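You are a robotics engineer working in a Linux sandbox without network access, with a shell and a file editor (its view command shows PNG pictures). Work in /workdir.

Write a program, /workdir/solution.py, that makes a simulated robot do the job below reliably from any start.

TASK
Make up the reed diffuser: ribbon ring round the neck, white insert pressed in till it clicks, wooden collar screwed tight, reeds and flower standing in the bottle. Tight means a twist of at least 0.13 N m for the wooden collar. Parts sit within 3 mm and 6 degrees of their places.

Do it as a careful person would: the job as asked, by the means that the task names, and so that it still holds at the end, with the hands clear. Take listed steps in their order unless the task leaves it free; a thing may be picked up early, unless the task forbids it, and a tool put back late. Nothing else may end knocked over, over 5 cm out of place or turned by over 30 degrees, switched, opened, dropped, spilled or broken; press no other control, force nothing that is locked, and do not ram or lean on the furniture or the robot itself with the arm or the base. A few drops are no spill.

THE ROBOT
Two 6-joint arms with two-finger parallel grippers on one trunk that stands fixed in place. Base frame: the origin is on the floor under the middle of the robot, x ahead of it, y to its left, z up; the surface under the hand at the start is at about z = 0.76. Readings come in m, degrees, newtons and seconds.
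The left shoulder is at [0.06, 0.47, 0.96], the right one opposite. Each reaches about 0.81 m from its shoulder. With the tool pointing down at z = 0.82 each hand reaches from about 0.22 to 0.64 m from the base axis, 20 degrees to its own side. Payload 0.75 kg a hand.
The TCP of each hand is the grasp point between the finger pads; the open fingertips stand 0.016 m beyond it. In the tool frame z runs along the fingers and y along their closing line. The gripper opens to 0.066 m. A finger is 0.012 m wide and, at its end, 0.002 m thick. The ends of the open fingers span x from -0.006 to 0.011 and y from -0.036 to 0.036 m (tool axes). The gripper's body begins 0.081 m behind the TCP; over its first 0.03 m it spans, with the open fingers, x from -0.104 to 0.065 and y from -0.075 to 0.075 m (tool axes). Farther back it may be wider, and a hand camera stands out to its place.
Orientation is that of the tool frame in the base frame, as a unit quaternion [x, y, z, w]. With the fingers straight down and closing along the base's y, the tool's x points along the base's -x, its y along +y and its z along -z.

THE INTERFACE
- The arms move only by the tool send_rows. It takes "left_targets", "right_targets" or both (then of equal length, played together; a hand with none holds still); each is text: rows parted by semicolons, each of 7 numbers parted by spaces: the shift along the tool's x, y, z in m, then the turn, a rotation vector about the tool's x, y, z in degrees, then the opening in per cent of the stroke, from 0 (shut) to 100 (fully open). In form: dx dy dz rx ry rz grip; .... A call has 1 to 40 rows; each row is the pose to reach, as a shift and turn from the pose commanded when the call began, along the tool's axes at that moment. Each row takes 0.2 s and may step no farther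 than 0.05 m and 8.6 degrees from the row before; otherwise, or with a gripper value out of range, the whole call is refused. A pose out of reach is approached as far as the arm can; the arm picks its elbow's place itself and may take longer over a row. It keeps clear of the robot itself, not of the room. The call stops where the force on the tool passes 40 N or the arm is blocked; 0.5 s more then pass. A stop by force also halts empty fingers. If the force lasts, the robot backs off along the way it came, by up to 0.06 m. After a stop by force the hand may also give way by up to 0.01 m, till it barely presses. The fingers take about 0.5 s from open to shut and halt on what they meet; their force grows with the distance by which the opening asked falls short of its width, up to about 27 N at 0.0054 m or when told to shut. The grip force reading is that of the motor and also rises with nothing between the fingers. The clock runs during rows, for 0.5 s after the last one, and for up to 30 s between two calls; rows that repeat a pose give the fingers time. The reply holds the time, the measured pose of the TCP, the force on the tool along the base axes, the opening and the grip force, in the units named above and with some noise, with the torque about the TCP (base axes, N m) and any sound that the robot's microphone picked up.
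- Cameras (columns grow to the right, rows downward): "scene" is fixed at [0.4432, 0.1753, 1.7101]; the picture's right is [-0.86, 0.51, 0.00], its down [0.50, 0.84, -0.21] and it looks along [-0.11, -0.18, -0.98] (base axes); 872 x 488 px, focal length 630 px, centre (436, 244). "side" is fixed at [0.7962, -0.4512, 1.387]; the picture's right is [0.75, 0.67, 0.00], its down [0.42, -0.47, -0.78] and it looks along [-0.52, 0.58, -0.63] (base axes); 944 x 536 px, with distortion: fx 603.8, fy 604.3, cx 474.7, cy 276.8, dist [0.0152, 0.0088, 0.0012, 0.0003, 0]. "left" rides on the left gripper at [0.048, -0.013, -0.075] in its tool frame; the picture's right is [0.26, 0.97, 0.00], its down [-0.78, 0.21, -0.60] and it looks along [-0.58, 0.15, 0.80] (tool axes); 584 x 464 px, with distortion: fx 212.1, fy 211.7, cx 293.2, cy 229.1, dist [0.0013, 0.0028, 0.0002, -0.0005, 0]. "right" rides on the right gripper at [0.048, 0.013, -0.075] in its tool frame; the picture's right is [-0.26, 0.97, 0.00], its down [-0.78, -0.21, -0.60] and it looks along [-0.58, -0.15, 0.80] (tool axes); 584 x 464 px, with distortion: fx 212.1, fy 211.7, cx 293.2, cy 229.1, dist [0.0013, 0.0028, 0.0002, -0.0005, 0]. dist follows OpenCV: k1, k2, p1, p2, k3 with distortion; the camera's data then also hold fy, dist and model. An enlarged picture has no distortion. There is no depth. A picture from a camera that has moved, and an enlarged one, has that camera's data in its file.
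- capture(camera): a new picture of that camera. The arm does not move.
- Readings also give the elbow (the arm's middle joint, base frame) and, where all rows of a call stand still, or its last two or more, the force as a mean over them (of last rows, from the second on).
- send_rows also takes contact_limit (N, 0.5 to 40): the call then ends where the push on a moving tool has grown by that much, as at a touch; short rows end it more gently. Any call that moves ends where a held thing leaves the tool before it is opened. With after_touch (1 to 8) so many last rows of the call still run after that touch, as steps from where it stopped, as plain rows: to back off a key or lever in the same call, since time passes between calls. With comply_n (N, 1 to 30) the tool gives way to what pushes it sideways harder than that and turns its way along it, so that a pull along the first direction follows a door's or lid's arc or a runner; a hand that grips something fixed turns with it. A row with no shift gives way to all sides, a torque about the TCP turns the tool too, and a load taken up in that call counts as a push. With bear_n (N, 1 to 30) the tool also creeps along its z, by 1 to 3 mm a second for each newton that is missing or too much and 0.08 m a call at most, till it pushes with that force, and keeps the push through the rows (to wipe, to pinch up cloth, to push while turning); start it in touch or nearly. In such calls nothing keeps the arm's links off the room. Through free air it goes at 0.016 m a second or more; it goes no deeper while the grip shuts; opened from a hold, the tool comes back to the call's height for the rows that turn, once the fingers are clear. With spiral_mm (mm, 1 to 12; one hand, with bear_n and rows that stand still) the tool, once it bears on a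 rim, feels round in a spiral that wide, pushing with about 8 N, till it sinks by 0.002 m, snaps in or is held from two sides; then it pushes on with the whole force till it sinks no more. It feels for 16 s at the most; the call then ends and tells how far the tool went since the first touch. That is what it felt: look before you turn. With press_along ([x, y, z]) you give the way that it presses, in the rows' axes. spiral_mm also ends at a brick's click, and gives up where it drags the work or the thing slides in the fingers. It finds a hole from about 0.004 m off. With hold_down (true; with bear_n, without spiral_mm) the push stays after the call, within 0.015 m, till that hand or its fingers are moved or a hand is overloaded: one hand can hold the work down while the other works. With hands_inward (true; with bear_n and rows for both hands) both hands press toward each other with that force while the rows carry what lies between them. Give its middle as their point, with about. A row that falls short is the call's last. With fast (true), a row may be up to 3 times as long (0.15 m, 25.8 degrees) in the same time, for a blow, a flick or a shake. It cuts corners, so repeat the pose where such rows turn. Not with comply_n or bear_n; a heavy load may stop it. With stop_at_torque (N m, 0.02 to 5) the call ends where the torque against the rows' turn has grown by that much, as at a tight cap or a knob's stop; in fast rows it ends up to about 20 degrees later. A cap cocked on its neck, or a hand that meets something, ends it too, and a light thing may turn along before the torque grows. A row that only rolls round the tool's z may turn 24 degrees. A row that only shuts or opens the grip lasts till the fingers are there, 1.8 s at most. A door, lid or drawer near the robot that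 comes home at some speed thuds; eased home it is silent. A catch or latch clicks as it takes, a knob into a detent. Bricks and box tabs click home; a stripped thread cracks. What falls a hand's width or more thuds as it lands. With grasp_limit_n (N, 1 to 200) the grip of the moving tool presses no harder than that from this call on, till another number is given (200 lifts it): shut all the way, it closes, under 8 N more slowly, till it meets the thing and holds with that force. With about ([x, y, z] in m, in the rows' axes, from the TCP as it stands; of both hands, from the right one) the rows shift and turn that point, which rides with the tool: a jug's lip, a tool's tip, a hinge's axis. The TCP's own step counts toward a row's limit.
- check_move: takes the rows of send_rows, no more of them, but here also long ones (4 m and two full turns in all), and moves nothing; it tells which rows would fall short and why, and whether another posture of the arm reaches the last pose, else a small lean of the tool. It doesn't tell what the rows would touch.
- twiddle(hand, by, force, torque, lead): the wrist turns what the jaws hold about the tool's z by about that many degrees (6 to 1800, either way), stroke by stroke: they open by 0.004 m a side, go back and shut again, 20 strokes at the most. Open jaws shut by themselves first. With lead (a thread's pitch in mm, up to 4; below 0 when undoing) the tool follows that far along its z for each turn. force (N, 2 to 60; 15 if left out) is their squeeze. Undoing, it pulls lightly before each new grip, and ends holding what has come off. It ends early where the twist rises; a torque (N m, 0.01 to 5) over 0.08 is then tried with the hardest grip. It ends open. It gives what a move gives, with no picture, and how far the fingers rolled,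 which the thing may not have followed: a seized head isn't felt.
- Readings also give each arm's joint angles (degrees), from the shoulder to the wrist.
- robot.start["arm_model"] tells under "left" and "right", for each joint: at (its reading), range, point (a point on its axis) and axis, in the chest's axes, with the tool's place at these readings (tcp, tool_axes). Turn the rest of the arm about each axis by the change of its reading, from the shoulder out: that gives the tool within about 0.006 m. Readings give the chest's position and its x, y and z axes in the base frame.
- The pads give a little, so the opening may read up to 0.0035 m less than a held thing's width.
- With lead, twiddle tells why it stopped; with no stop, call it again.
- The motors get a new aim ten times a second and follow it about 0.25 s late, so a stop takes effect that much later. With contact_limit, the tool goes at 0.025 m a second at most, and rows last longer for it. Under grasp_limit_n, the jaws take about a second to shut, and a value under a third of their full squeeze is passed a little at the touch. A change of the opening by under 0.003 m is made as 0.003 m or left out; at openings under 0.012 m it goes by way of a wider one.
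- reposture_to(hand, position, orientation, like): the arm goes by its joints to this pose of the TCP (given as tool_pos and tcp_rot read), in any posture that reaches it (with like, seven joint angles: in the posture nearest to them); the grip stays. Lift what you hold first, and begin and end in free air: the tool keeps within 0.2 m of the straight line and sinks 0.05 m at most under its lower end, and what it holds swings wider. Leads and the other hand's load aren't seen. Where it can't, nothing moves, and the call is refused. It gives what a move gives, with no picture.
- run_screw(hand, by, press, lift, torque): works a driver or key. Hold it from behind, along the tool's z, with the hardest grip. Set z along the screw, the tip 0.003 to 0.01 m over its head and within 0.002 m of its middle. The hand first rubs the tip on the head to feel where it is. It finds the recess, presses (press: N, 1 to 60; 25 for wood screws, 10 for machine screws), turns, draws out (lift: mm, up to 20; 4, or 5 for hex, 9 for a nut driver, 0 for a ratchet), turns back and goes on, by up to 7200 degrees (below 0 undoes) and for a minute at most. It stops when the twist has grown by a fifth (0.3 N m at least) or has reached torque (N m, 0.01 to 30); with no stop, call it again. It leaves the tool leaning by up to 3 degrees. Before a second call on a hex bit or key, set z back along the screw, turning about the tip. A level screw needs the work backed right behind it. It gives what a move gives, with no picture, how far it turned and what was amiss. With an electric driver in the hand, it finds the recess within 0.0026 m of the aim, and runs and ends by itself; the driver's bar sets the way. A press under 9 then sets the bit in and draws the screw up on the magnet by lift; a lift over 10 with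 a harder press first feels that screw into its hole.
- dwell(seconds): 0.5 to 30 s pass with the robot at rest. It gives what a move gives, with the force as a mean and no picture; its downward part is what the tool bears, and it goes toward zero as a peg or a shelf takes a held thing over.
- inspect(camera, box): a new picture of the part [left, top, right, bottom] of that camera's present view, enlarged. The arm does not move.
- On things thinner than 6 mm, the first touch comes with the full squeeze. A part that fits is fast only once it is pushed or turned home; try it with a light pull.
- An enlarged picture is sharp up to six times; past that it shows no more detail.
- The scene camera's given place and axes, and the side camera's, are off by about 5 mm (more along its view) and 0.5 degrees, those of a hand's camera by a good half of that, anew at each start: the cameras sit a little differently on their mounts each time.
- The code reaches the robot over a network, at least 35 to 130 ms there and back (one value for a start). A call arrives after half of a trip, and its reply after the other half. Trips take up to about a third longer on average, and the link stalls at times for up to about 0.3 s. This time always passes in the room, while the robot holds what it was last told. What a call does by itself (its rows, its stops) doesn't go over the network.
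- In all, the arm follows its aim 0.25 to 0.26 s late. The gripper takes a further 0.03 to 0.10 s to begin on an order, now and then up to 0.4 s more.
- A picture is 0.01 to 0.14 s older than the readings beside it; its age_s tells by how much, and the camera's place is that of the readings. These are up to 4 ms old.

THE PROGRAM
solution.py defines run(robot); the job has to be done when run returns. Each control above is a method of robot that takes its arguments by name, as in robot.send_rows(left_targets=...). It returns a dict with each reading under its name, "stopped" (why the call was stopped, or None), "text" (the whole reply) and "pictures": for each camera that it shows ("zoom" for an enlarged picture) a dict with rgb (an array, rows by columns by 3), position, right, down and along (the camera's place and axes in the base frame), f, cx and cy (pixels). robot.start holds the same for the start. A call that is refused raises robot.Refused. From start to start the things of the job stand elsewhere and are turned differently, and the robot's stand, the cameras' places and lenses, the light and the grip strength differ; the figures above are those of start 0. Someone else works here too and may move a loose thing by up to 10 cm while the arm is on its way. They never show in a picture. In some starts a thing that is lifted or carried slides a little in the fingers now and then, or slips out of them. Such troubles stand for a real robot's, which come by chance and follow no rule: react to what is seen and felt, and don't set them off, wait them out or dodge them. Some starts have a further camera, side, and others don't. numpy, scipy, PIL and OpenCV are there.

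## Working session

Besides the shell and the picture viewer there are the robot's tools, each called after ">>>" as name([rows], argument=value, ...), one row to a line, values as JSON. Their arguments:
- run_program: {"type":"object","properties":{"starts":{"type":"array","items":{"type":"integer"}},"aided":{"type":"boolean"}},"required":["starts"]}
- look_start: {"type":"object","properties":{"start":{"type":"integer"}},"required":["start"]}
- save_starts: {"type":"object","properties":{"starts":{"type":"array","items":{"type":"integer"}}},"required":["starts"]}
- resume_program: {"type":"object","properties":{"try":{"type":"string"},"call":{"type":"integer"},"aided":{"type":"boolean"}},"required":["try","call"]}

Start 0 reads:
time_s: 0.0
left_tool_pos: [0.3449, 0.2364, 1.0762]
left_tcp_rot: [0.001, 1.0, 0.005, -0.005]
left_wrist_force: [-0.8, -0.6, -0.1]
left_wrist_torque: [0.0, 0.02, 0.0]
left_opening: 0.0659
left_gripper_force: 0.1
left_joint angles: [39.4, 2.4, 0.0, 84.1, 0.0, 94.4, 39.2]
left_elbow: [0.1161, 0.424, 1.257]
right_tool_pos: [0.3305, -0.1224, 1.0102]
right_tcp_rot: [-0.003, 1.0, -0.005, -0.004]
right_wrist_force: [-0.6, 0.1, -0.8]
right_wrist_torque: [0.0, 0.03, -0.03]
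right_opening: 0.0659
right_gripper_force: 0.0
right_joint angles: [52.1, 16.9, 0.0, 76.9, 0.1, 87.1, 51.8]
right_elbow: [0.1491, -0.356, 1.2298]
chest position: [0.0002, -0.0, 0.96]
chest axes: [[1.0, 0.0, 0.0], [0.0, 1.0, 0.0], [0.0, 0.0, 1.0]]
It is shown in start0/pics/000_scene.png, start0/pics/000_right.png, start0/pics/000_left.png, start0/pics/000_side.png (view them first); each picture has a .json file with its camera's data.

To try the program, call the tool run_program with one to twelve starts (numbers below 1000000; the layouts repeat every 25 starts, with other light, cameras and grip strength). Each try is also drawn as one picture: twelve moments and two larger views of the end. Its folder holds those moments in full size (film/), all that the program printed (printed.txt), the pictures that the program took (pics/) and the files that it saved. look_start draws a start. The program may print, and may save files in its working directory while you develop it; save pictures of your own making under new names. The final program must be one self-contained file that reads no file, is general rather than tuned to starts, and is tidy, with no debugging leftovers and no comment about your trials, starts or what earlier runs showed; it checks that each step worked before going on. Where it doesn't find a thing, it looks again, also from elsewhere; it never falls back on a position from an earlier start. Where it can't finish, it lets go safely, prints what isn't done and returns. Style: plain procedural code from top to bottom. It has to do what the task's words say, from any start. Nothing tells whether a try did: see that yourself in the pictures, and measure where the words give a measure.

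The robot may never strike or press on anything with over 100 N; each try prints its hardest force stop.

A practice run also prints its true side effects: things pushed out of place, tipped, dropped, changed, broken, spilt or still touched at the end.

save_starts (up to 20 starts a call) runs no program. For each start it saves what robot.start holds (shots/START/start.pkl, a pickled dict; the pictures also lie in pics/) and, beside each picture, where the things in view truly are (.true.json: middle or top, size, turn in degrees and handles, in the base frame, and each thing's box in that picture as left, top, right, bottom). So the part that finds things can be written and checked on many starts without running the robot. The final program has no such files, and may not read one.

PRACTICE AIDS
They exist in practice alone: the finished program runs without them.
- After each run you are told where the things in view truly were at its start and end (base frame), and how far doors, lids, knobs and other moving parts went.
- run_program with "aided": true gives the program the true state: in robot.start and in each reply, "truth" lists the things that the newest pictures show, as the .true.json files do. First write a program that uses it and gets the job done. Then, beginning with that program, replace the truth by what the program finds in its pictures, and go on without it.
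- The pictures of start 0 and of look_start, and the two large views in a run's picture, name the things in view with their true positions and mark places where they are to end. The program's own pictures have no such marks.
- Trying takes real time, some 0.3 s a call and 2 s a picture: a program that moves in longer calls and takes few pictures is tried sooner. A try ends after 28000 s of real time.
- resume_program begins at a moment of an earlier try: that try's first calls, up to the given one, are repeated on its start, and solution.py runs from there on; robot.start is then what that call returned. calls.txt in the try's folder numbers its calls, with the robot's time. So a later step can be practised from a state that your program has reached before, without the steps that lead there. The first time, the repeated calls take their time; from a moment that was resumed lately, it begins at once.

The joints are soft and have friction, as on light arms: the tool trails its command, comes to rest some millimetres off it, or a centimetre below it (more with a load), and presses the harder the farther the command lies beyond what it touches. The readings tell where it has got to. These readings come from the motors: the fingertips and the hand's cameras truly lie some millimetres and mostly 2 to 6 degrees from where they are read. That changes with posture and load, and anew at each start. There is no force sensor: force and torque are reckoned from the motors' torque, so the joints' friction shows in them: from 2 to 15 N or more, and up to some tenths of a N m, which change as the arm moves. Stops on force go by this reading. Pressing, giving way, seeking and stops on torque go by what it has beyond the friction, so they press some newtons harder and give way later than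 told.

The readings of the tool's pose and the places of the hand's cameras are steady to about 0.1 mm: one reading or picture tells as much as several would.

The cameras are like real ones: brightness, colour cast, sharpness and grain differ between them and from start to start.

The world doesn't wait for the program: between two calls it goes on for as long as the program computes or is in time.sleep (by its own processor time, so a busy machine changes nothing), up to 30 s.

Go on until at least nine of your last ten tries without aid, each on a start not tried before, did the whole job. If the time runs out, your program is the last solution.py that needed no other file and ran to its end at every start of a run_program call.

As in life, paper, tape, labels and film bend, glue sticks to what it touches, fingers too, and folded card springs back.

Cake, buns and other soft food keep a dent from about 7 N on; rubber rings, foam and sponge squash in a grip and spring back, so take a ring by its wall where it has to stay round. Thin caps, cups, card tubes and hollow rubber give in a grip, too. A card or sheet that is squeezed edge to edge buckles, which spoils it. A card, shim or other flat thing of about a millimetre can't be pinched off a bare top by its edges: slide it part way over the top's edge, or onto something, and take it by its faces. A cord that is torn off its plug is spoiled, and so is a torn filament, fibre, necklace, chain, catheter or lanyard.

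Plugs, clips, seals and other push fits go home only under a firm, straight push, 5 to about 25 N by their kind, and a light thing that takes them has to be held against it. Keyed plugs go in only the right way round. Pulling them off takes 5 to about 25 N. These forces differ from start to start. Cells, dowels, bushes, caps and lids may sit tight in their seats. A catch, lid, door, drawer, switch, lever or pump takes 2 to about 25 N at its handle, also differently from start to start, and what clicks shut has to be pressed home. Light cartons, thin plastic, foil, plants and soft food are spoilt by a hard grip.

```bash
cd /workdir; ls -laR . | head -60; cat start0/pics/*.json; nproc; free -g; python3 -c "import cv2, scipy, numpy; print(cv2.__version__, scipy.__version__, numpy.__version__)"; pip list 2>/dev/null
```

```text
.:
total 16
drwxr-xr-x  4 agent agent 4096 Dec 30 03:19 .
drwxr-xr-x 22 root  root  4096 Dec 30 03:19 ..
drwxr-xr-x  2 agent agent 4096 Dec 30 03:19 pics
drwxr-xr-x  3 agent agent 4096 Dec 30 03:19 start0

./pics:
total 8
drwxr-xr-x 2 agent agent 4096 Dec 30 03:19 .
drwxr-xr-x 4 agent agent 4096 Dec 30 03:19 ..

./start0:
total 12
drwxr-xr-x 3 agent agent 4096 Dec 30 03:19 .
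drwxr-xr-x 4 agent agent 4096 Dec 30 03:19 ..
drwxr-xr-x 2 agent agent 4096 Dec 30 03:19 pics

./start0/pics:
total 2008
drwxr-xr-x 2 agent agent   4096 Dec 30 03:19 .
drwxr-xr-x 3 agent agent   4096 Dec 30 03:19 ..
-rw-r--r-- 1 agent agent    274 Jan  1  1970 000_left.json
-rw-r--r-- 1 agent agent 363160 Jan  1  1970 000_left.png
-rw-r--r-- 1 agent agent    279 Jan  1  1970 000_right.json
-rw-r--r-- 1 agent agent 376591 Jan  1  1970 000_right.png
-rw-r--r-- 1 agent agent    196 Jan  1  1970 000_scene.json
-rw-r--r-- 1 agent agent 531733 Jan  1  1970 000_scene.png
-rw-r--r-- 1 agent agent    271 Jan  1  1970 000_side.json
-rw-r--r-- 1 agent agent 757372 Jan  1  1970 000_side.png
{"position": [0.2977, 0.223, 1.1511], "right": [-0.2538, 0.9672, 0.0127], "down": [0.7826, 0.1976, 0.5903], "along": [0.5684, 0.1597, -0.807], "f": 212.1, "cx": 293.2, "cy": 229.1, "fy": 211.7, "dist": [0.0013, 0.0028, 0.0002, -0.0005, 0], "model": "radial", "age_s": 0.041}{"position": [0.2833, -0.1088, 1.0852], "right": [0.2518, 0.9677, -0.0131], "down": [0.7823, -0.1956, 0.5914], "along": [0.5698, -0.1593, -0.8062], "f": 212.1, "cx": 293.2, "cy": 229.1, "fy": 211.7, "dist": [0.0013, 0.0028, 0.0002, -0.0005, 0], "model": "radial", "age_s": 0.039}{"position": [0.4432, 0.1753, 1.7101], "right": [-0.8613, 0.508, 0.0], "down": [0.4966, 0.842, -0.2109], "along": [-0.1071, -0.1816, -0.9775], "f": 630.5, "cx": 436.0, "cy": 244.0, "age_s": 0.047}{"position": [0.7962, -0.4512, 1.387], "right": [0.7464, 0.6655, 0.0], "down": [0.4173, -0.468, -0.779], "along": [-0.5185, 0.5814, -0.627], "f": 603.8, "cx": 474.7, "cy": 276.8, "fy": 604.3, "dist": [0.0152, 0.0088, 0.0012, 0.0003, 0], "model": "radial", "age_s": 0.028}2
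               total        used        free      shared  buff/cache   available
Mem:               3           0           3           0           0           3
Swap:              0           0           0
4.12.0 1.16.1 2.3.5
```

View /workdir/start0/pics/000_scene.png

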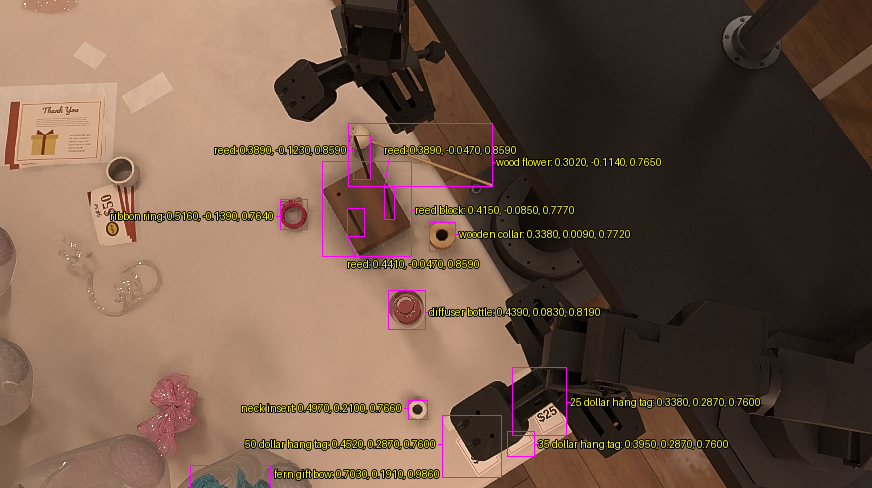

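View /workdir/start0/pics/000_side.png

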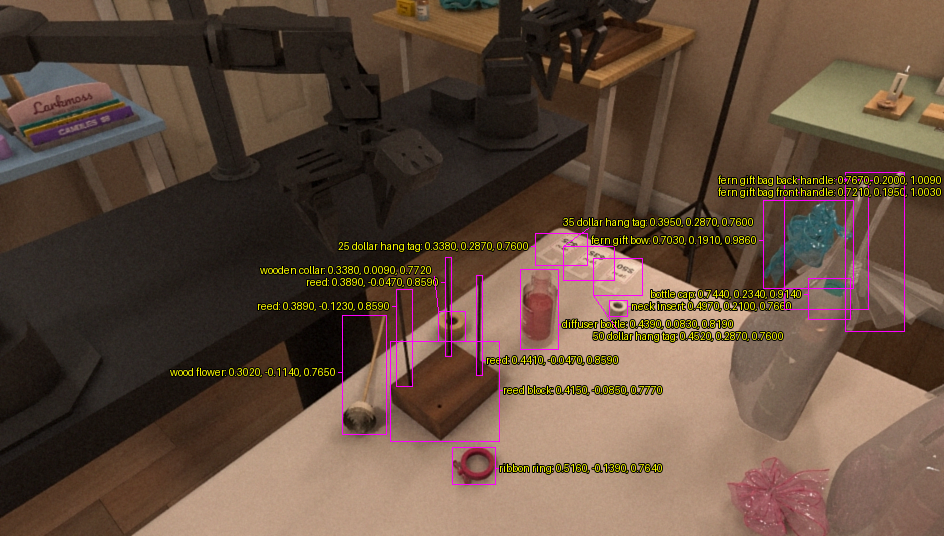

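View /workdir/start0/pics/000_left.png

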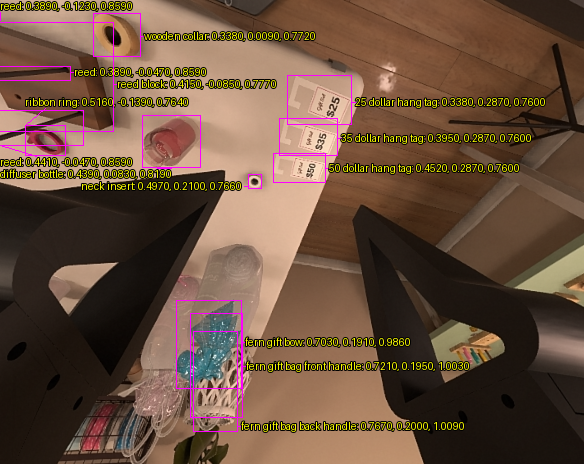

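View /workdir/start0/pics/000_right.png

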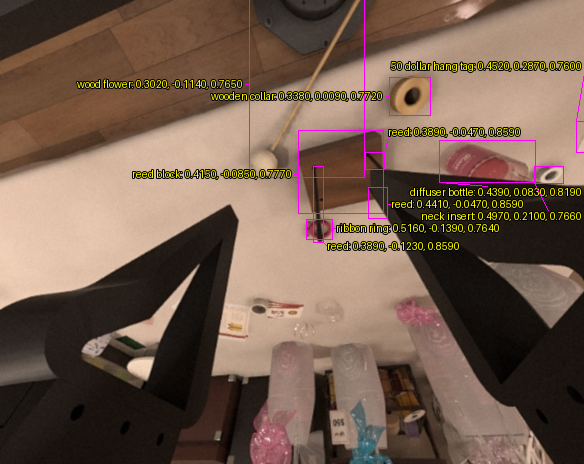

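>>> save_starts(starts=[0,1,2,3,4,5,6,7,8,9,10,11,12,13,14,15,16,17,18,19])

```text
shots/0: start.pkl, pics/000_scene.true.json, pics/000_right.true.json, pics/000_left.true.json, pics/000_side.true.json
shots/1: start.pkl, pics/000_scene.true.json, pics/000_right.true.json, pics/000_left.true.json, pics/000_side.true.json
shots/2: start.pkl, pics/000_scene.true.json, pics/000_right.true.json, pics/000_left.true.json, pics/000_side.true.json
shots/3: start.pkl, pics/000_scene.true.json, pics/000_right.true.json, pics/000_left.true.json, pics/000_side.true.json
shots/4: start.pkl, pics/000_scene.true.json, pics/000_right.true.json, pics/000_left.true.json, pics/000_side.true.json
shots/5: start.pkl, pics/000_scene.true.json, pics/000_right.true.json, pics/000_left.true.json, pics/000_side.true.json
shots/6: start.pkl, pics/000_scene.true.json, pics/000_right.true.json, pics/000_left.true.json, pics/000_side.true.json
shots/7: start.pkl, pics/000_scene.true.json, pics/000_right.true.json, pics/000_left.true.json, pics/000_side.true.json
shots/8: start.pkl, pics/000_scene.true.json, pics/000_right.true.json, pics/000_left.true.json, pics/000_side.true.json
shots/9: start.pkl, pics/000_scene.true.json, pics/000_right.true.json, pics/000_left.true.json, pics/000_side.true.json
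shots/10: start.pkl, pics/000_scene.true.json, pics/000_right.true.json, pics/000_left.true.json, pics/000_side.true.json
shots/11: start.pkl, pics/000_scene.true.json, pics/000_right.true.json, pics/000_left.true.json, pics/000_side.true.json
shots/12: start.pkl, pics/000_scene.true.json, pics/000_right.true.json, pics/000_left.true.json, pics/000_side.true.json
shots/13: start.pkl, pics/000_scene.true.json, pics/000_right.true.json, pics/000_left.true.json, pics/000_side.true.json
shots/14: start.pkl, pics/000_scene.true.json, pics/000_right.true.json, pics/000_left.true.json, pics/000_side.true.json
shots/15: start.pkl, pics/000_scene.true.json, pics/000_right.true.json, pics/000_left.true.json, pics/000_side.true.json
shots/16: start.pkl, pics/000_scene.true.json, pics/000_right.true.json, pics/000_left.true.json, pics/000_side.true.json
shots/17: start.pkl, pics/000_scene.true.json, pics/000_right.true.json, pics/000_left.true.json, pics/000_side.true.json
shots/18: start.pkl, pics/000_scene.true.json, pics/000_right.true.json, pics/000_left.true.json, pics/000_side.true.json
shots/19: start.pkl, pics/000_scene.true.json, pics/000_right.true.json, pics/000_left.true.json, pics/000_side.true.json
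```

```bash
cd /workdir; ls shots/0 shots/0/pics; cat shots/0/pics/000_scene.true.json; echo; python3 -c "
import pickle
s=pickle.load(open('shots/0/start.pkl','rb'))
for k,v in s.items():
    if k=='pictures':
        for c,p in v.items(): print(c,{a:(b.shape if a=='rgb' else b) for a,b in p.items()})
    else: print(k,':',v)
"
```

```text
shots/0:
pics
start.pkl

shots/0/pics:
000_left.json
000_left.png
000_left.true.json
000_right.json
000_right.png
000_right.true.json
000_scene.json
000_scene.png
000_scene.true.json
000_side.json
000_side.png
000_side.true.json
{"time_s": 0.0, "things": [{"name": "diffuser bottle", "centre": [0.439, 0.083, 0.819], "size": [0.048, 0.048, 0.118], "yaw": -46.0, "tilt": 0, "foot_top_z": [0.76, 0.878], "box": [388, 290, 425, 329]}, {"name": "ribbon ring", "centre": [0.516, -0.139, 0.764], "size": [0.04, 0.046, 0.009], "yaw": -17.0, "tilt": 0, "foot_top_z": [0.76, 0.769], "box": [280, 199, 307, 229]}, {"name": "reed", "centre": [0.389, -0.047, 0.859], "size": [0.004, 0.004, 0.19], "yaw": -90.0, "tilt": 1, "foot_top_z": [0.764, 0.954], "box": [384, 187, 394, 219]}, {"name": "reed", "centre": [0.389, -0.123, 0.859], "size": [0.004, 0.004, 0.19], "yaw": -90.0, "tilt": 1, "foot_top_z": [0.764, 0.954], "box": [353, 135, 370, 179]}, {"name": "reed", "centre": [0.441, -0.047, 0.859], "size": [0.004, 0.004, 0.19], "yaw": -90.0, "tilt": 1, "foot_top_z": [0.764, 0.954], "box": [347, 208, 364, 236]}, {"name": "wood flower", "centre": [0.302, -0.114, 0.765], "size": [0.04, 0.04, 0.236], "yaw": 39.0, "tilt": 82, "foot_top_z": [0.725, 0.805], "box": [348, 123, 492, 186]}, {"name": "neck insert", "centre": [0.497, 0.21, 0.766], "size": [0.026, 0.026, 0.013], "yaw": -7.0, "tilt": 0, "foot_top_z": [0.76, 0.773], "box": [408, 400, 427, 419]}, {"name": "wooden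 collar", "centre": [0.338, 0.009, 0.772], "size": [0.039, 0.039, 0.024], "yaw": 29.0, "tilt": 0, "foot_top_z": [0.76, 0.784], "box": [429, 222, 455, 251]}, {"name": "reed block", "centre": [0.415, -0.085, 0.777], "size": [0.11, 0.09, 0.034], "yaw": -90.0, "tilt": 0, "foot_top_z": [0.76, 0.794], "box": [322, 161, 411, 256]}, {"name": "25 dollar hang tag", "centre": [0.338, 0.287, 0.76], "size": [0.04, 0.001, 0.094], "yaw": 177.0, "tilt": 90, "foot_top_z": [0.76, 0.761], "box": [512, 367, 566, 435]}, {"name": "35 dollar hang tag", "centre": [0.395, 0.287, 0.76], "size": [0.04, 0.001, 0.094], "yaw": 180.0, "tilt": 90, "foot_top_z": [0.76, 0.761], "box": [507, 431, 534, 456]}, {"name": "50 dollar hang tag", "centre": [0.452, 0.287, 0.76], "size": [0.04, 0.001, 0.094], "yaw": -177.0, "tilt": 90, "foot_top_z": [0.76, 0.761], "box": [442, 415, 501, 477]}, {"name": "fern gift bow", "centre": [0.703, 0.191, 0.986], "size": [0.092, 0.06, 0.13], "yaw": -88.0, "tilt": 2, "foot_top_z": [0.92, 1.052], "box": [190, 465, 270, 488]}, {"name": "fern gift bag front handle", "centre": [0.721, 0.195, 1.003], "size": [0.075, 0.041, 0.144], "yaw": -88.0, "tilt": 2, "foot_top_z": [0.93, 1.076]}, {"name": "fern gift bag back handle", "centre": [0.767, 0.2, 1.009], "size": [0.075, 0.044, 0.156], "yaw": -90.0, "tilt": 4, "foot_top_z": [0.93, 1.089]}, {"name": "bottle cap", "centre": [0.744, 0.234, 0.914], "size": [0.036, 0.036, 0.033], "yaw": -83.0, "tilt": 0, "foot_top_z": [0.898, 0.931]}]}
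stopped : None
text : time_s: 0.0
left_tool_pos: [0.3449, 0.2364, 1.0762]
left_tcp_rot: [0.001, 1.0, 0.005, -0.005]
left_wrist_force: [-0.8, -0.6, -0.1]
left_wrist_torque: [0.0, 0.02, 0.0]
left_opening: 0.0659
left_gripper_force: 0.1
left_joint angles: [39.4, 2.4, 0.0, 84.1, 0.0, 94.4, 39.2]
left_elbow: [0.1161, 0.424, 1.257]
right_tool_pos: [0.3305, -0.1224, 1.0102]
right_tcp_rot: [-0.003, 1.0, -0.005, -0.004]
right_wrist_force: [-0.6, 0.1, -0.8]
right_wrist_torque: [0.0, 0.03, -0.03]
right_opening: 0.0659
right_gripper_force: 0.0
right_joint angles: [52.1, 16.9, 0.0, 76.9, 0.1, 87.1, 51.8]
right_elbow: [0.1491, -0.356, 1.2298]
chest position: [0.0002, -0.0, 0.96]
chest axes: [[1.0, 0.0, 0.0], [0.0, 1.0, 0.0], [0.0, 0.0, 1.0]]
time_s : 0.0
left_tool_pos : [0.3449, 0.2364, 1.0762]
left_tcp_rot : [0.001, 1.0, 0.005, -0.005]
left_wrist_force : [-0.8, -0.6, -0.1]
left_wrist_torque : [0.0, 0.02, 0.0]
left_opening : 0.0659
left_gripper_force : 0.1
left_joint angles : [39.4, 2.4, 0.0, 84.1, 0.0, 94.4, 39.2]
left_elbow : [0.1161, 0.424, 1.257]
right_tool_pos : [0.3305, -0.1224, 1.0102]
right_tcp_rot : [-0.003, 1.0, -0.005, -0.004]
right_wrist_force : [-0.6, 0.1, -0.8]
right_wrist_torque : [0.0, 0.03, -0.03]
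right_opening : 0.0659
right_gripper_force : 0.0
right_joint angles : [52.1, 16.9, 0.0, 76.9, 0.1, 87.1, 51.8]
right_elbow : [0.1491, -0.356, 1.2298]
chest position : [0.0002, -0.0, 0.96]
chest axes : [[1.0, 0.0, 0.0], [0.0, 1.0, 0.0], [0.0, 0.0, 1.0]]
scene {'position': array([0.4432, 0.1753, 1.7101]), 'right': array([-0.8613,  0.508 ,  0.    ]), 'down': array([ 0.4966,  0.842 , -0.2109]), 'along': array([-0.1071, -0.1816, -0.9775]), 'f': 630.5, 'cx': 436.0, 'cy': 244.0, 'age_s': 0.047, 'rgb': (488, 872, 3)}
right {'position': array([ 0.2833, -0.1088,  1.0852]), 'right': array([ 0.2518,  0.9677, -0.0131]), 'down': array([ 0.7823, -0.1956,  0.5914]), 'along': array([ 0.5698, -0.1593, -0.8062]), 'f': 212.1, 'cx': 293.2, 'cy': 229.1, 'fy': 211.7, 'dist': array([ 0.0013,  0.0028,  0.0002, -0.0005,  0.    ]), 'model': 'radial', 'age_s': 0.039, 'rgb': (464, 584, 3)}
left {'position': array([0.2977, 0.223 , 1.1511]), 'right': array([-0.2538,  0.9672,  0.0127]), 'down': array([0.7826, 0.1976, 0.5903]), 'along': array([ 0.5684,  0.1597, -0.807 ]), 'f': 212.1, 'cx': 293.2, 'cy': 229.1, 'fy': 211.7, 'dist': array([ 0.0013,  0.0028,  0.0002, -0.0005,  0.    ]), 'model': 'radial', 'age_s': 0.041, 'rgb': (464, 584, 3)}
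side {'position': array([ 0.7962, -0.4512,  1.387 ]), 'right': array([0.7464, 0.6655, 0.    ]), 'down': array([ 0.4173, -0.468 , -0.779 ]), 'along': array([-0.5185,  0.5814, -0.627 ]), 'f': 603.8, 'cx': 474.7, 'cy': 276.8, 'fy': 604.3, 'dist': array([0.0152, 0.0088, 0.0012, 0.0003, 0.    ]), 'model': 'radial', 'age_s': 0.028, 'rgb': (536, 944, 3)}
arm_model : {'left': {'at': [39.39, 2.39, 0.0, 84.06, -0.03, 94.44, 39.22], 'range': [[-175.0, 175.0], [-104.0, 70.0], [0.0, 0.0], [2.0, 178.0], [-175.0, 175.0], [-105.0, 126.0], [-175.0, 175.0]], 'point': [[0.06, 0.47, -0.048], [0.06, 0.47, 0.0], [0.06, 0.47, 0.0], [0.1156, 0.4243, 0.2973], [0.2699, 0.2977, 0.3096], [0.3471, 0.2343, 0.3158], [0.3458, 0.2354, 0.2111]], 'axis': [[0.0, 0.0, -1.0], [0.6346, 0.7729, 0.0], [0.0, 0.0, 0.0], [0.6346, 0.7729, 0.0], [-0.7714, 0.6333, -0.0619], [0.6345, 0.7729, 0.0005], [0.0117, -0.0102, 0.9999]], 'slides': [False, False, False, False, False, False, False], 'tcp': [0.3448, 0.2364, 0.1161], 'tool_axes': [[-0.9999, 0.002, 0.0109], [0.0021, 0.9999, 0.0102], [-0.0109, 0.0102, -0.9999]]}, 'right': {'at': [52.07, 16.87, 0.0, 76.92, 0.06, 87.07, 51.76], 'range': [[-175.0, 175.0], [-104.0, 70.0], [0.0, 0.0], [2.0, 178.0], [-175.0, 175.0], [-105.0, 126.0], [-175.0, 175.0]], 'point': [[0.06, -0.47, -0.0481], [0.06, -0.47, 0.0], [0.06, -0.47, 0.0], [0.1485, -0.3564, 0.2698], [0.2712, -0.1989, 0.2566], [0.3325, -0.1202, 0.25], [0.3315, -0.1214, 0.1452]], 'axis': [[0.0, 0.0, 1.0], [-0.7888, 0.6146, 0.0], [0.0, 0.0, 0.0], [-0.7888, 0.6146, 0.0], [0.6133, 0.7871, -0.0662], [-0.7888, 0.6147, 0.001], [-0.0101, -0.0113, -0.9999]], 'slides': [False, False, False, False, False, False, False], 'tcp': [0.3306, -0.1225, 0.0502], 'tool_axes': [[-0.9999, -0.0045, 0.0093], [-0.0046, 0.9999, -0.0112], [-0.0093, -0.0113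, -0.9999]]}}
```

```bash
cd /workdir; cat > summ.py <<'E'
import pickle, json, glob, os, numpy as np
for s in sorted(map(int,os.listdir('shots'))):
    st=pickle.load(open(f'shots/{s}/start.pkl','rb'))
    T={}
    for f in glob.glob(f'shots/{s}/pics/*.true.json'):
        for t in json.load(open(f))['things']:
            T[(t['name'],tuple(t['centre']))]=t
    print('==',s,list(st['pictures']),'L',st['left_tool_pos'],'R',st['right_tool_pos'],'chest',st['chest position'], st['chest axes'][0], 'scene', st['pictures']['scene']['position'], st['pictures']['scene']['f'])
    for k,t in sorted(T.items()):
        if 'tag' in k[0] or 'gift' in k[0] or 'cap' in k[0]: continue
        print('   ',t['name'],t['centre'],t['size'],t['yaw'],t['tilt'],t['foot_top_z'])
E
python3 summ.py
```

```text
== 0 ['scene', 'right', 'left', 'side'] L [0.3449, 0.2364, 1.0762] R [0.3305, -0.1224, 1.0102] chest [0.0002, -0.0, 0.96] [1.0, 0.0, 0.0] scene [0.4432 0.1753 1.7101] 630.5
    diffuser bottle [0.439, 0.083, 0.819] [0.048, 0.048, 0.118] -46.0 0 [0.76, 0.878]
    neck insert [0.497, 0.21, 0.766] [0.026, 0.026, 0.013] -7.0 0 [0.76, 0.773]
    reed [0.389, -0.123, 0.859] [0.004, 0.004, 0.19] -90.0 1 [0.764, 0.954]
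    reed [0.389, -0.047, 0.859] [0.004, 0.004, 0.19] -90.0 1 [0.764, 0.954]
    reed [0.441, -0.047, 0.859] [0.004, 0.004, 0.19] -90.0 1 [0.764, 0.954]
    reed block [0.415, -0.085, 0.777] [0.11, 0.09, 0.034] -90.0 0 [0.76, 0.794]
    ribbon ring [0.516, -0.139, 0.764] [0.04, 0.046, 0.009] -17.0 0 [0.76, 0.769]
    wood flower [0.302, -0.114, 0.765] [0.04, 0.04, 0.236] 39.0 82 [0.725, 0.805]
    wooden collar [0.338, 0.009, 0.772] [0.039, 0.039, 0.024] 29.0 0 [0.76, 0.784]
== 1 ['scene', 'right', 'left', 'side'] L [0.3452, 0.6954, 1.0693] R [0.2982, -0.1901, 1.0907] chest [-0.0, -0.0001, 0.9599] [1.0, 0.0, 0.0] scene [ 0.3773 -0.1008  1.8283] 670.4
    diffuser bottle [0.372, -0.045, 0.819] [0.048, 0.048, 0.118] 15.0 0 [0.76, 0.878]
    neck insert [0.408, -0.12, 0.766] [0.026, 0.026, 0.013] 84.0 0 [0.76, 0.773]
    reed [0.442, -0.054, 0.859] [0.004, 0.004, 0.19] -94.0 1 [0.764, 0.954]
    reed [0.447, 0.021, 0.859] [0.004, 0.004, 0.19] -94.0 1 [0.764, 0.954]
    reed [0.499, 0.017, 0.859] [0.004, 0.004, 0.19] -94.0 1 [0.764, 0.954]
    reed block [0.471, -0.018, 0.777] [0.11, 0.09, 0.034] -94.0 0 [0.76, 0.794]
    ribbon ring [0.529, -0.132, 0.764] [0.04, 0.046, 0.009] 61.0 0 [0.76, 0.769]
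    wood flower [0.514, 0.122, 0.771] [0.04, 0.04, 0.236] 81.0 85 [0.742, 0.801]
    wooden collar [0.395, 0.261, 0.772] [0.039, 0.039, 0.024] 155.0 1 [0.76, 0.785]
== 2 ['scene', 'right', 'left', 'side'] L [0.3259, 0.136, 1.01] R [0.322, -0.1443, 1.0099] chest [-0.0002, -0.0, 0.96] [1.0, 0.0, 0.0] scene [ 0.4642 -0.0662  1.701 ] 670.4
    diffuser bottle [0.442, 0.08, 0.819] [0.048, 0.048, 0.118] 37.0 0 [0.76, 0.878]
    neck insert [0.391, -0.13, 0.766] [0.026, 0.026, 0.013] 104.0 0 [0.76, 0.773]
    reed [0.308, 0.047, 0.859] [0.004, 0.004, 0.19] -89.0 1 [0.764, 0.954]
    reed [0.31, -0.028, 0.859] [0.004, 0.004, 0.19] -89.0 1 [0.764, 0.954]
    reed [0.36, 0.049, 0.859] [0.004, 0.004, 0.19] -89.0 1 [0.764, 0.954]
    reed block [0.335, 0.01, 0.777] [0.11, 0.09, 0.034] -89.0 0 [0.76, 0.794]
    ribbon ring [0.345, 0.209, 0.764] [0.04, 0.046, 0.009] -168.0 0 [0.76, 0.769]
    wood flower [0.446, 0.246, 0.771] [0.04, 0.04, 0.236] -168.0 86 [0.739, 0.804]
    wooden collar [0.249, 0.109, 0.772] [0.039, 0.039, 0.024] 96.0 0 [0.76, 0.784]
== 3 ['scene', 'right', 'left', 'side'] L [0.3243, 0.1401, 1.044] R [0.2736, -0.0919, 1.071] chest [0.0001, 0.0001, 0.9601] [1.0, -0.0002, 0.0] scene [0.5054 0.1467 1.7183] 652.8
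    diffuser bottle [0.407, 0.048, 0.819] [0.048, 0.048, 0.118] 131.0 0 [0.76, 0.878]
    neck insert [0.518, 0.173, 0.766] [0.026, 0.026, 0.013] -140.0 0 [0.76, 0.773]
    reed [0.439, -0.173, 0.859] [0.004, 0.004, 0.19] -90.0 1 [0.764, 0.954]
    reed [0.439, -0.098, 0.859] [0.004, 0.004, 0.19] -90.0 1 [0.764, 0.954]
    reed [0.491, -0.098, 0.859] [0.004, 0.004, 0.19] -90.0 1 [0.764, 0.954]
    reed block [0.465, -0.135, 0.777] [0.11, 0.09, 0.034] -90.0 0 [0.76, 0.794]
    ribbon ring [0.565, -0.2, 0.764] [0.04, 0.046, 0.009] -129.0 0 [0.76, 0.769]
    wood flower [0.391, -0.219, 0.768] [0.04, 0.04, 0.236] 70.0 84 [0.736, 0.801]
    wooden collar [0.58, -0.107, 0.772] [0.039, 0.039, 0.024] 11.0 0 [0.76, 0.784]
== 4 ['scene', 'right', 'left', 'side'] L [0.3054, 0.1791, 1.1039] R [0.333, -0.1154, 1.0104] chest [-0.0001, 0.0002, 0.96] [1.0, 0.0, 0.0] scene [0.0407 0.1279 1.6313] 621.5
    diffuser bottle [0.489, 0.086, 0.819] [0.048, 0.048, 0.118] -109.0 0 [0.76, 0.878]
    neck insert [0.348, -0.01, 0.766] [0.026, 0.026, 0.013] -133.0 0 [0.76, 0.773]
    reed [0.443, -0.045, 0.859] [0.004, 0.004, 0.19] -70.0 1 [0.764, 0.954]
    reed [0.468, -0.116, 0.859] [0.004, 0.004, 0.19] -70.0 1 [0.764, 0.954]
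    reed [0.492, -0.028, 0.859] [0.004, 0.004, 0.19] -70.0 1 [0.764, 0.954]
    reed block [0.48, -0.072, 0.777] [0.11, 0.09, 0.034] -70.0 0 [0.76, 0.794]
    ribbon ring [0.327, 0.234, 0.764] [0.04, 0.046, 0.009] 123.0 0 [0.76, 0.769]
    tape roll [0.661, -0.28, 0.769] [0.043, 0.043, 0.019] -90.0 0 [0.76, 0.779]
    wood flower [0.346, 0.141, 0.771] [0.04, 0.04, 0.236] -101.0 86 [0.738, 0.804]
    wooden collar [0.359, -0.124, 0.772] [0.039, 0.039, 0.024] 9.0 0 [0.76, 0.784]
== 5 ['scene', 'right', 'left', 'side'] L [0.3294, 0.1266, 1.0103] R [0.3498, -0.2272, 1.0443] chest [0.0, -0.0, 0.96] [1.0, -0.0002, 0.0] scene [0.2938 0.0375 1.7378] 670.4
    diffuser bottle [0.392, 0.064, 0.819] [0.048, 0.048, 0.118] -24.0 0 [0.76, 0.878]
    neck insert [0.461, -0.086, 0.766] [0.026, 0.026, 0.013] 145.0 0 [0.76, 0.773]
    packed bath pouf [0.646, 0.167, 0.815] [0.09, 0.047, 0.11] -86.0 0 [0.76, 0.87]
    reed [0.3, -0.128, 0.859] [0.004, 0.004, 0.19] -81.0 1 [0.764, 0.954]
    reed [0.311, -0.202, 0.859] [0.004, 0.004, 0.19] -81.0 1 [0.764, 0.954]
    reed [0.351, -0.12, 0.859] [0.004, 0.004, 0.19] -81.0 1 [0.764, 0.954]
    reed block [0.331, -0.161, 0.777] [0.11, 0.09, 0.034] -81.0 0 [0.76, 0.794]
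    ribbon ring [0.448, -0.183, 0.764] [0.04, 0.046, 0.009] -112.0 0 [0.76, 0.769]
    wood flower [0.269, 0.028, 0.768] [0.04, 0.04, 0.236] 151.0 84 [0.732, 0.805]
    wooden collar [0.438, 0.139, 0.772] [0.039, 0.039, 0.024] -162.0 0 [0.76, 0.784]
== 6 ['scene', 'right', 'left', 'side'] L [0.2649, 0.1158, 1.0923] R [0.3259, -0.1341, 1.01] chest [0.0001, -0.0, 0.9602] [1.0, -0.0002, 0.0] scene [0.4269 0.0832 1.717 ] 565.8
    diffuser bottle [0.383, 0.117, 0.819] [0.048, 0.048, 0.118] -62.0 0 [0.76, 0.878]
    neck insert [0.291, -0.083, 0.766] [0.026, 0.026, 0.013] -175.0 0 [0.76, 0.773]
    reed [0.397, -0.072, 0.859] [0.004, 0.004, 0.19] -118.0 1 [0.764, 0.954]
    reed [0.432, -0.006, 0.859] [0.004, 0.004, 0.19] -118.0 1 [0.764, 0.954]
    reed [0.478, -0.03, 0.859] [0.004, 0.004, 0.19] -118.0 1 [0.764, 0.954]
    reed block [0.437, -0.051, 0.777] [0.11, 0.09, 0.034] -118.0 0 [0.76, 0.794]
    ribbon ring [0.44, 0.237, 0.764] [0.04, 0.046, 0.009] -108.0 0 [0.76, 0.769]Traceback (most recent call last):
  File "/workdir/summ.py", line 11, in <module>
    print('   ',t['name'],t['centre'],t['size'],t['yaw'],t['tilt'],t['foot_top_z'])
                                      ~^^^^^^^^
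KeyError: 'size'
```

```bash
cd /workdir; mkdir -p v; cat > mont.py <<'E'
import pickle, sys, cv2, numpy as np
cam=sys.argv[1]; ss=list(map(int,sys.argv[3:]))
ims=[]
for s in ss:
    st=pickle.load(open(f'shots/{s}/start.pkl','rb'))
    im=st['pictures'][cam]['rgb'][:,:,::-1].copy()
    cv2.putText(im,str(s),(10,30),0,1,(0,255,255),2)
    ims.append(im)
n=2 if cam in('scene','side') else 3
while len(ims)%n: ims.append(ims[0]*0)
cv2.imwrite(sys.argv[2],np.vstack([np.hstack(ims[i:i+n]) for i in range(0,len(ims),n)]))
E
python3 mont.py scene v/a.png 0 1 2 3 4 5; python3 mont.py scene v/b.png 6 7 8 9 10 11
```

```text
(no output)
```

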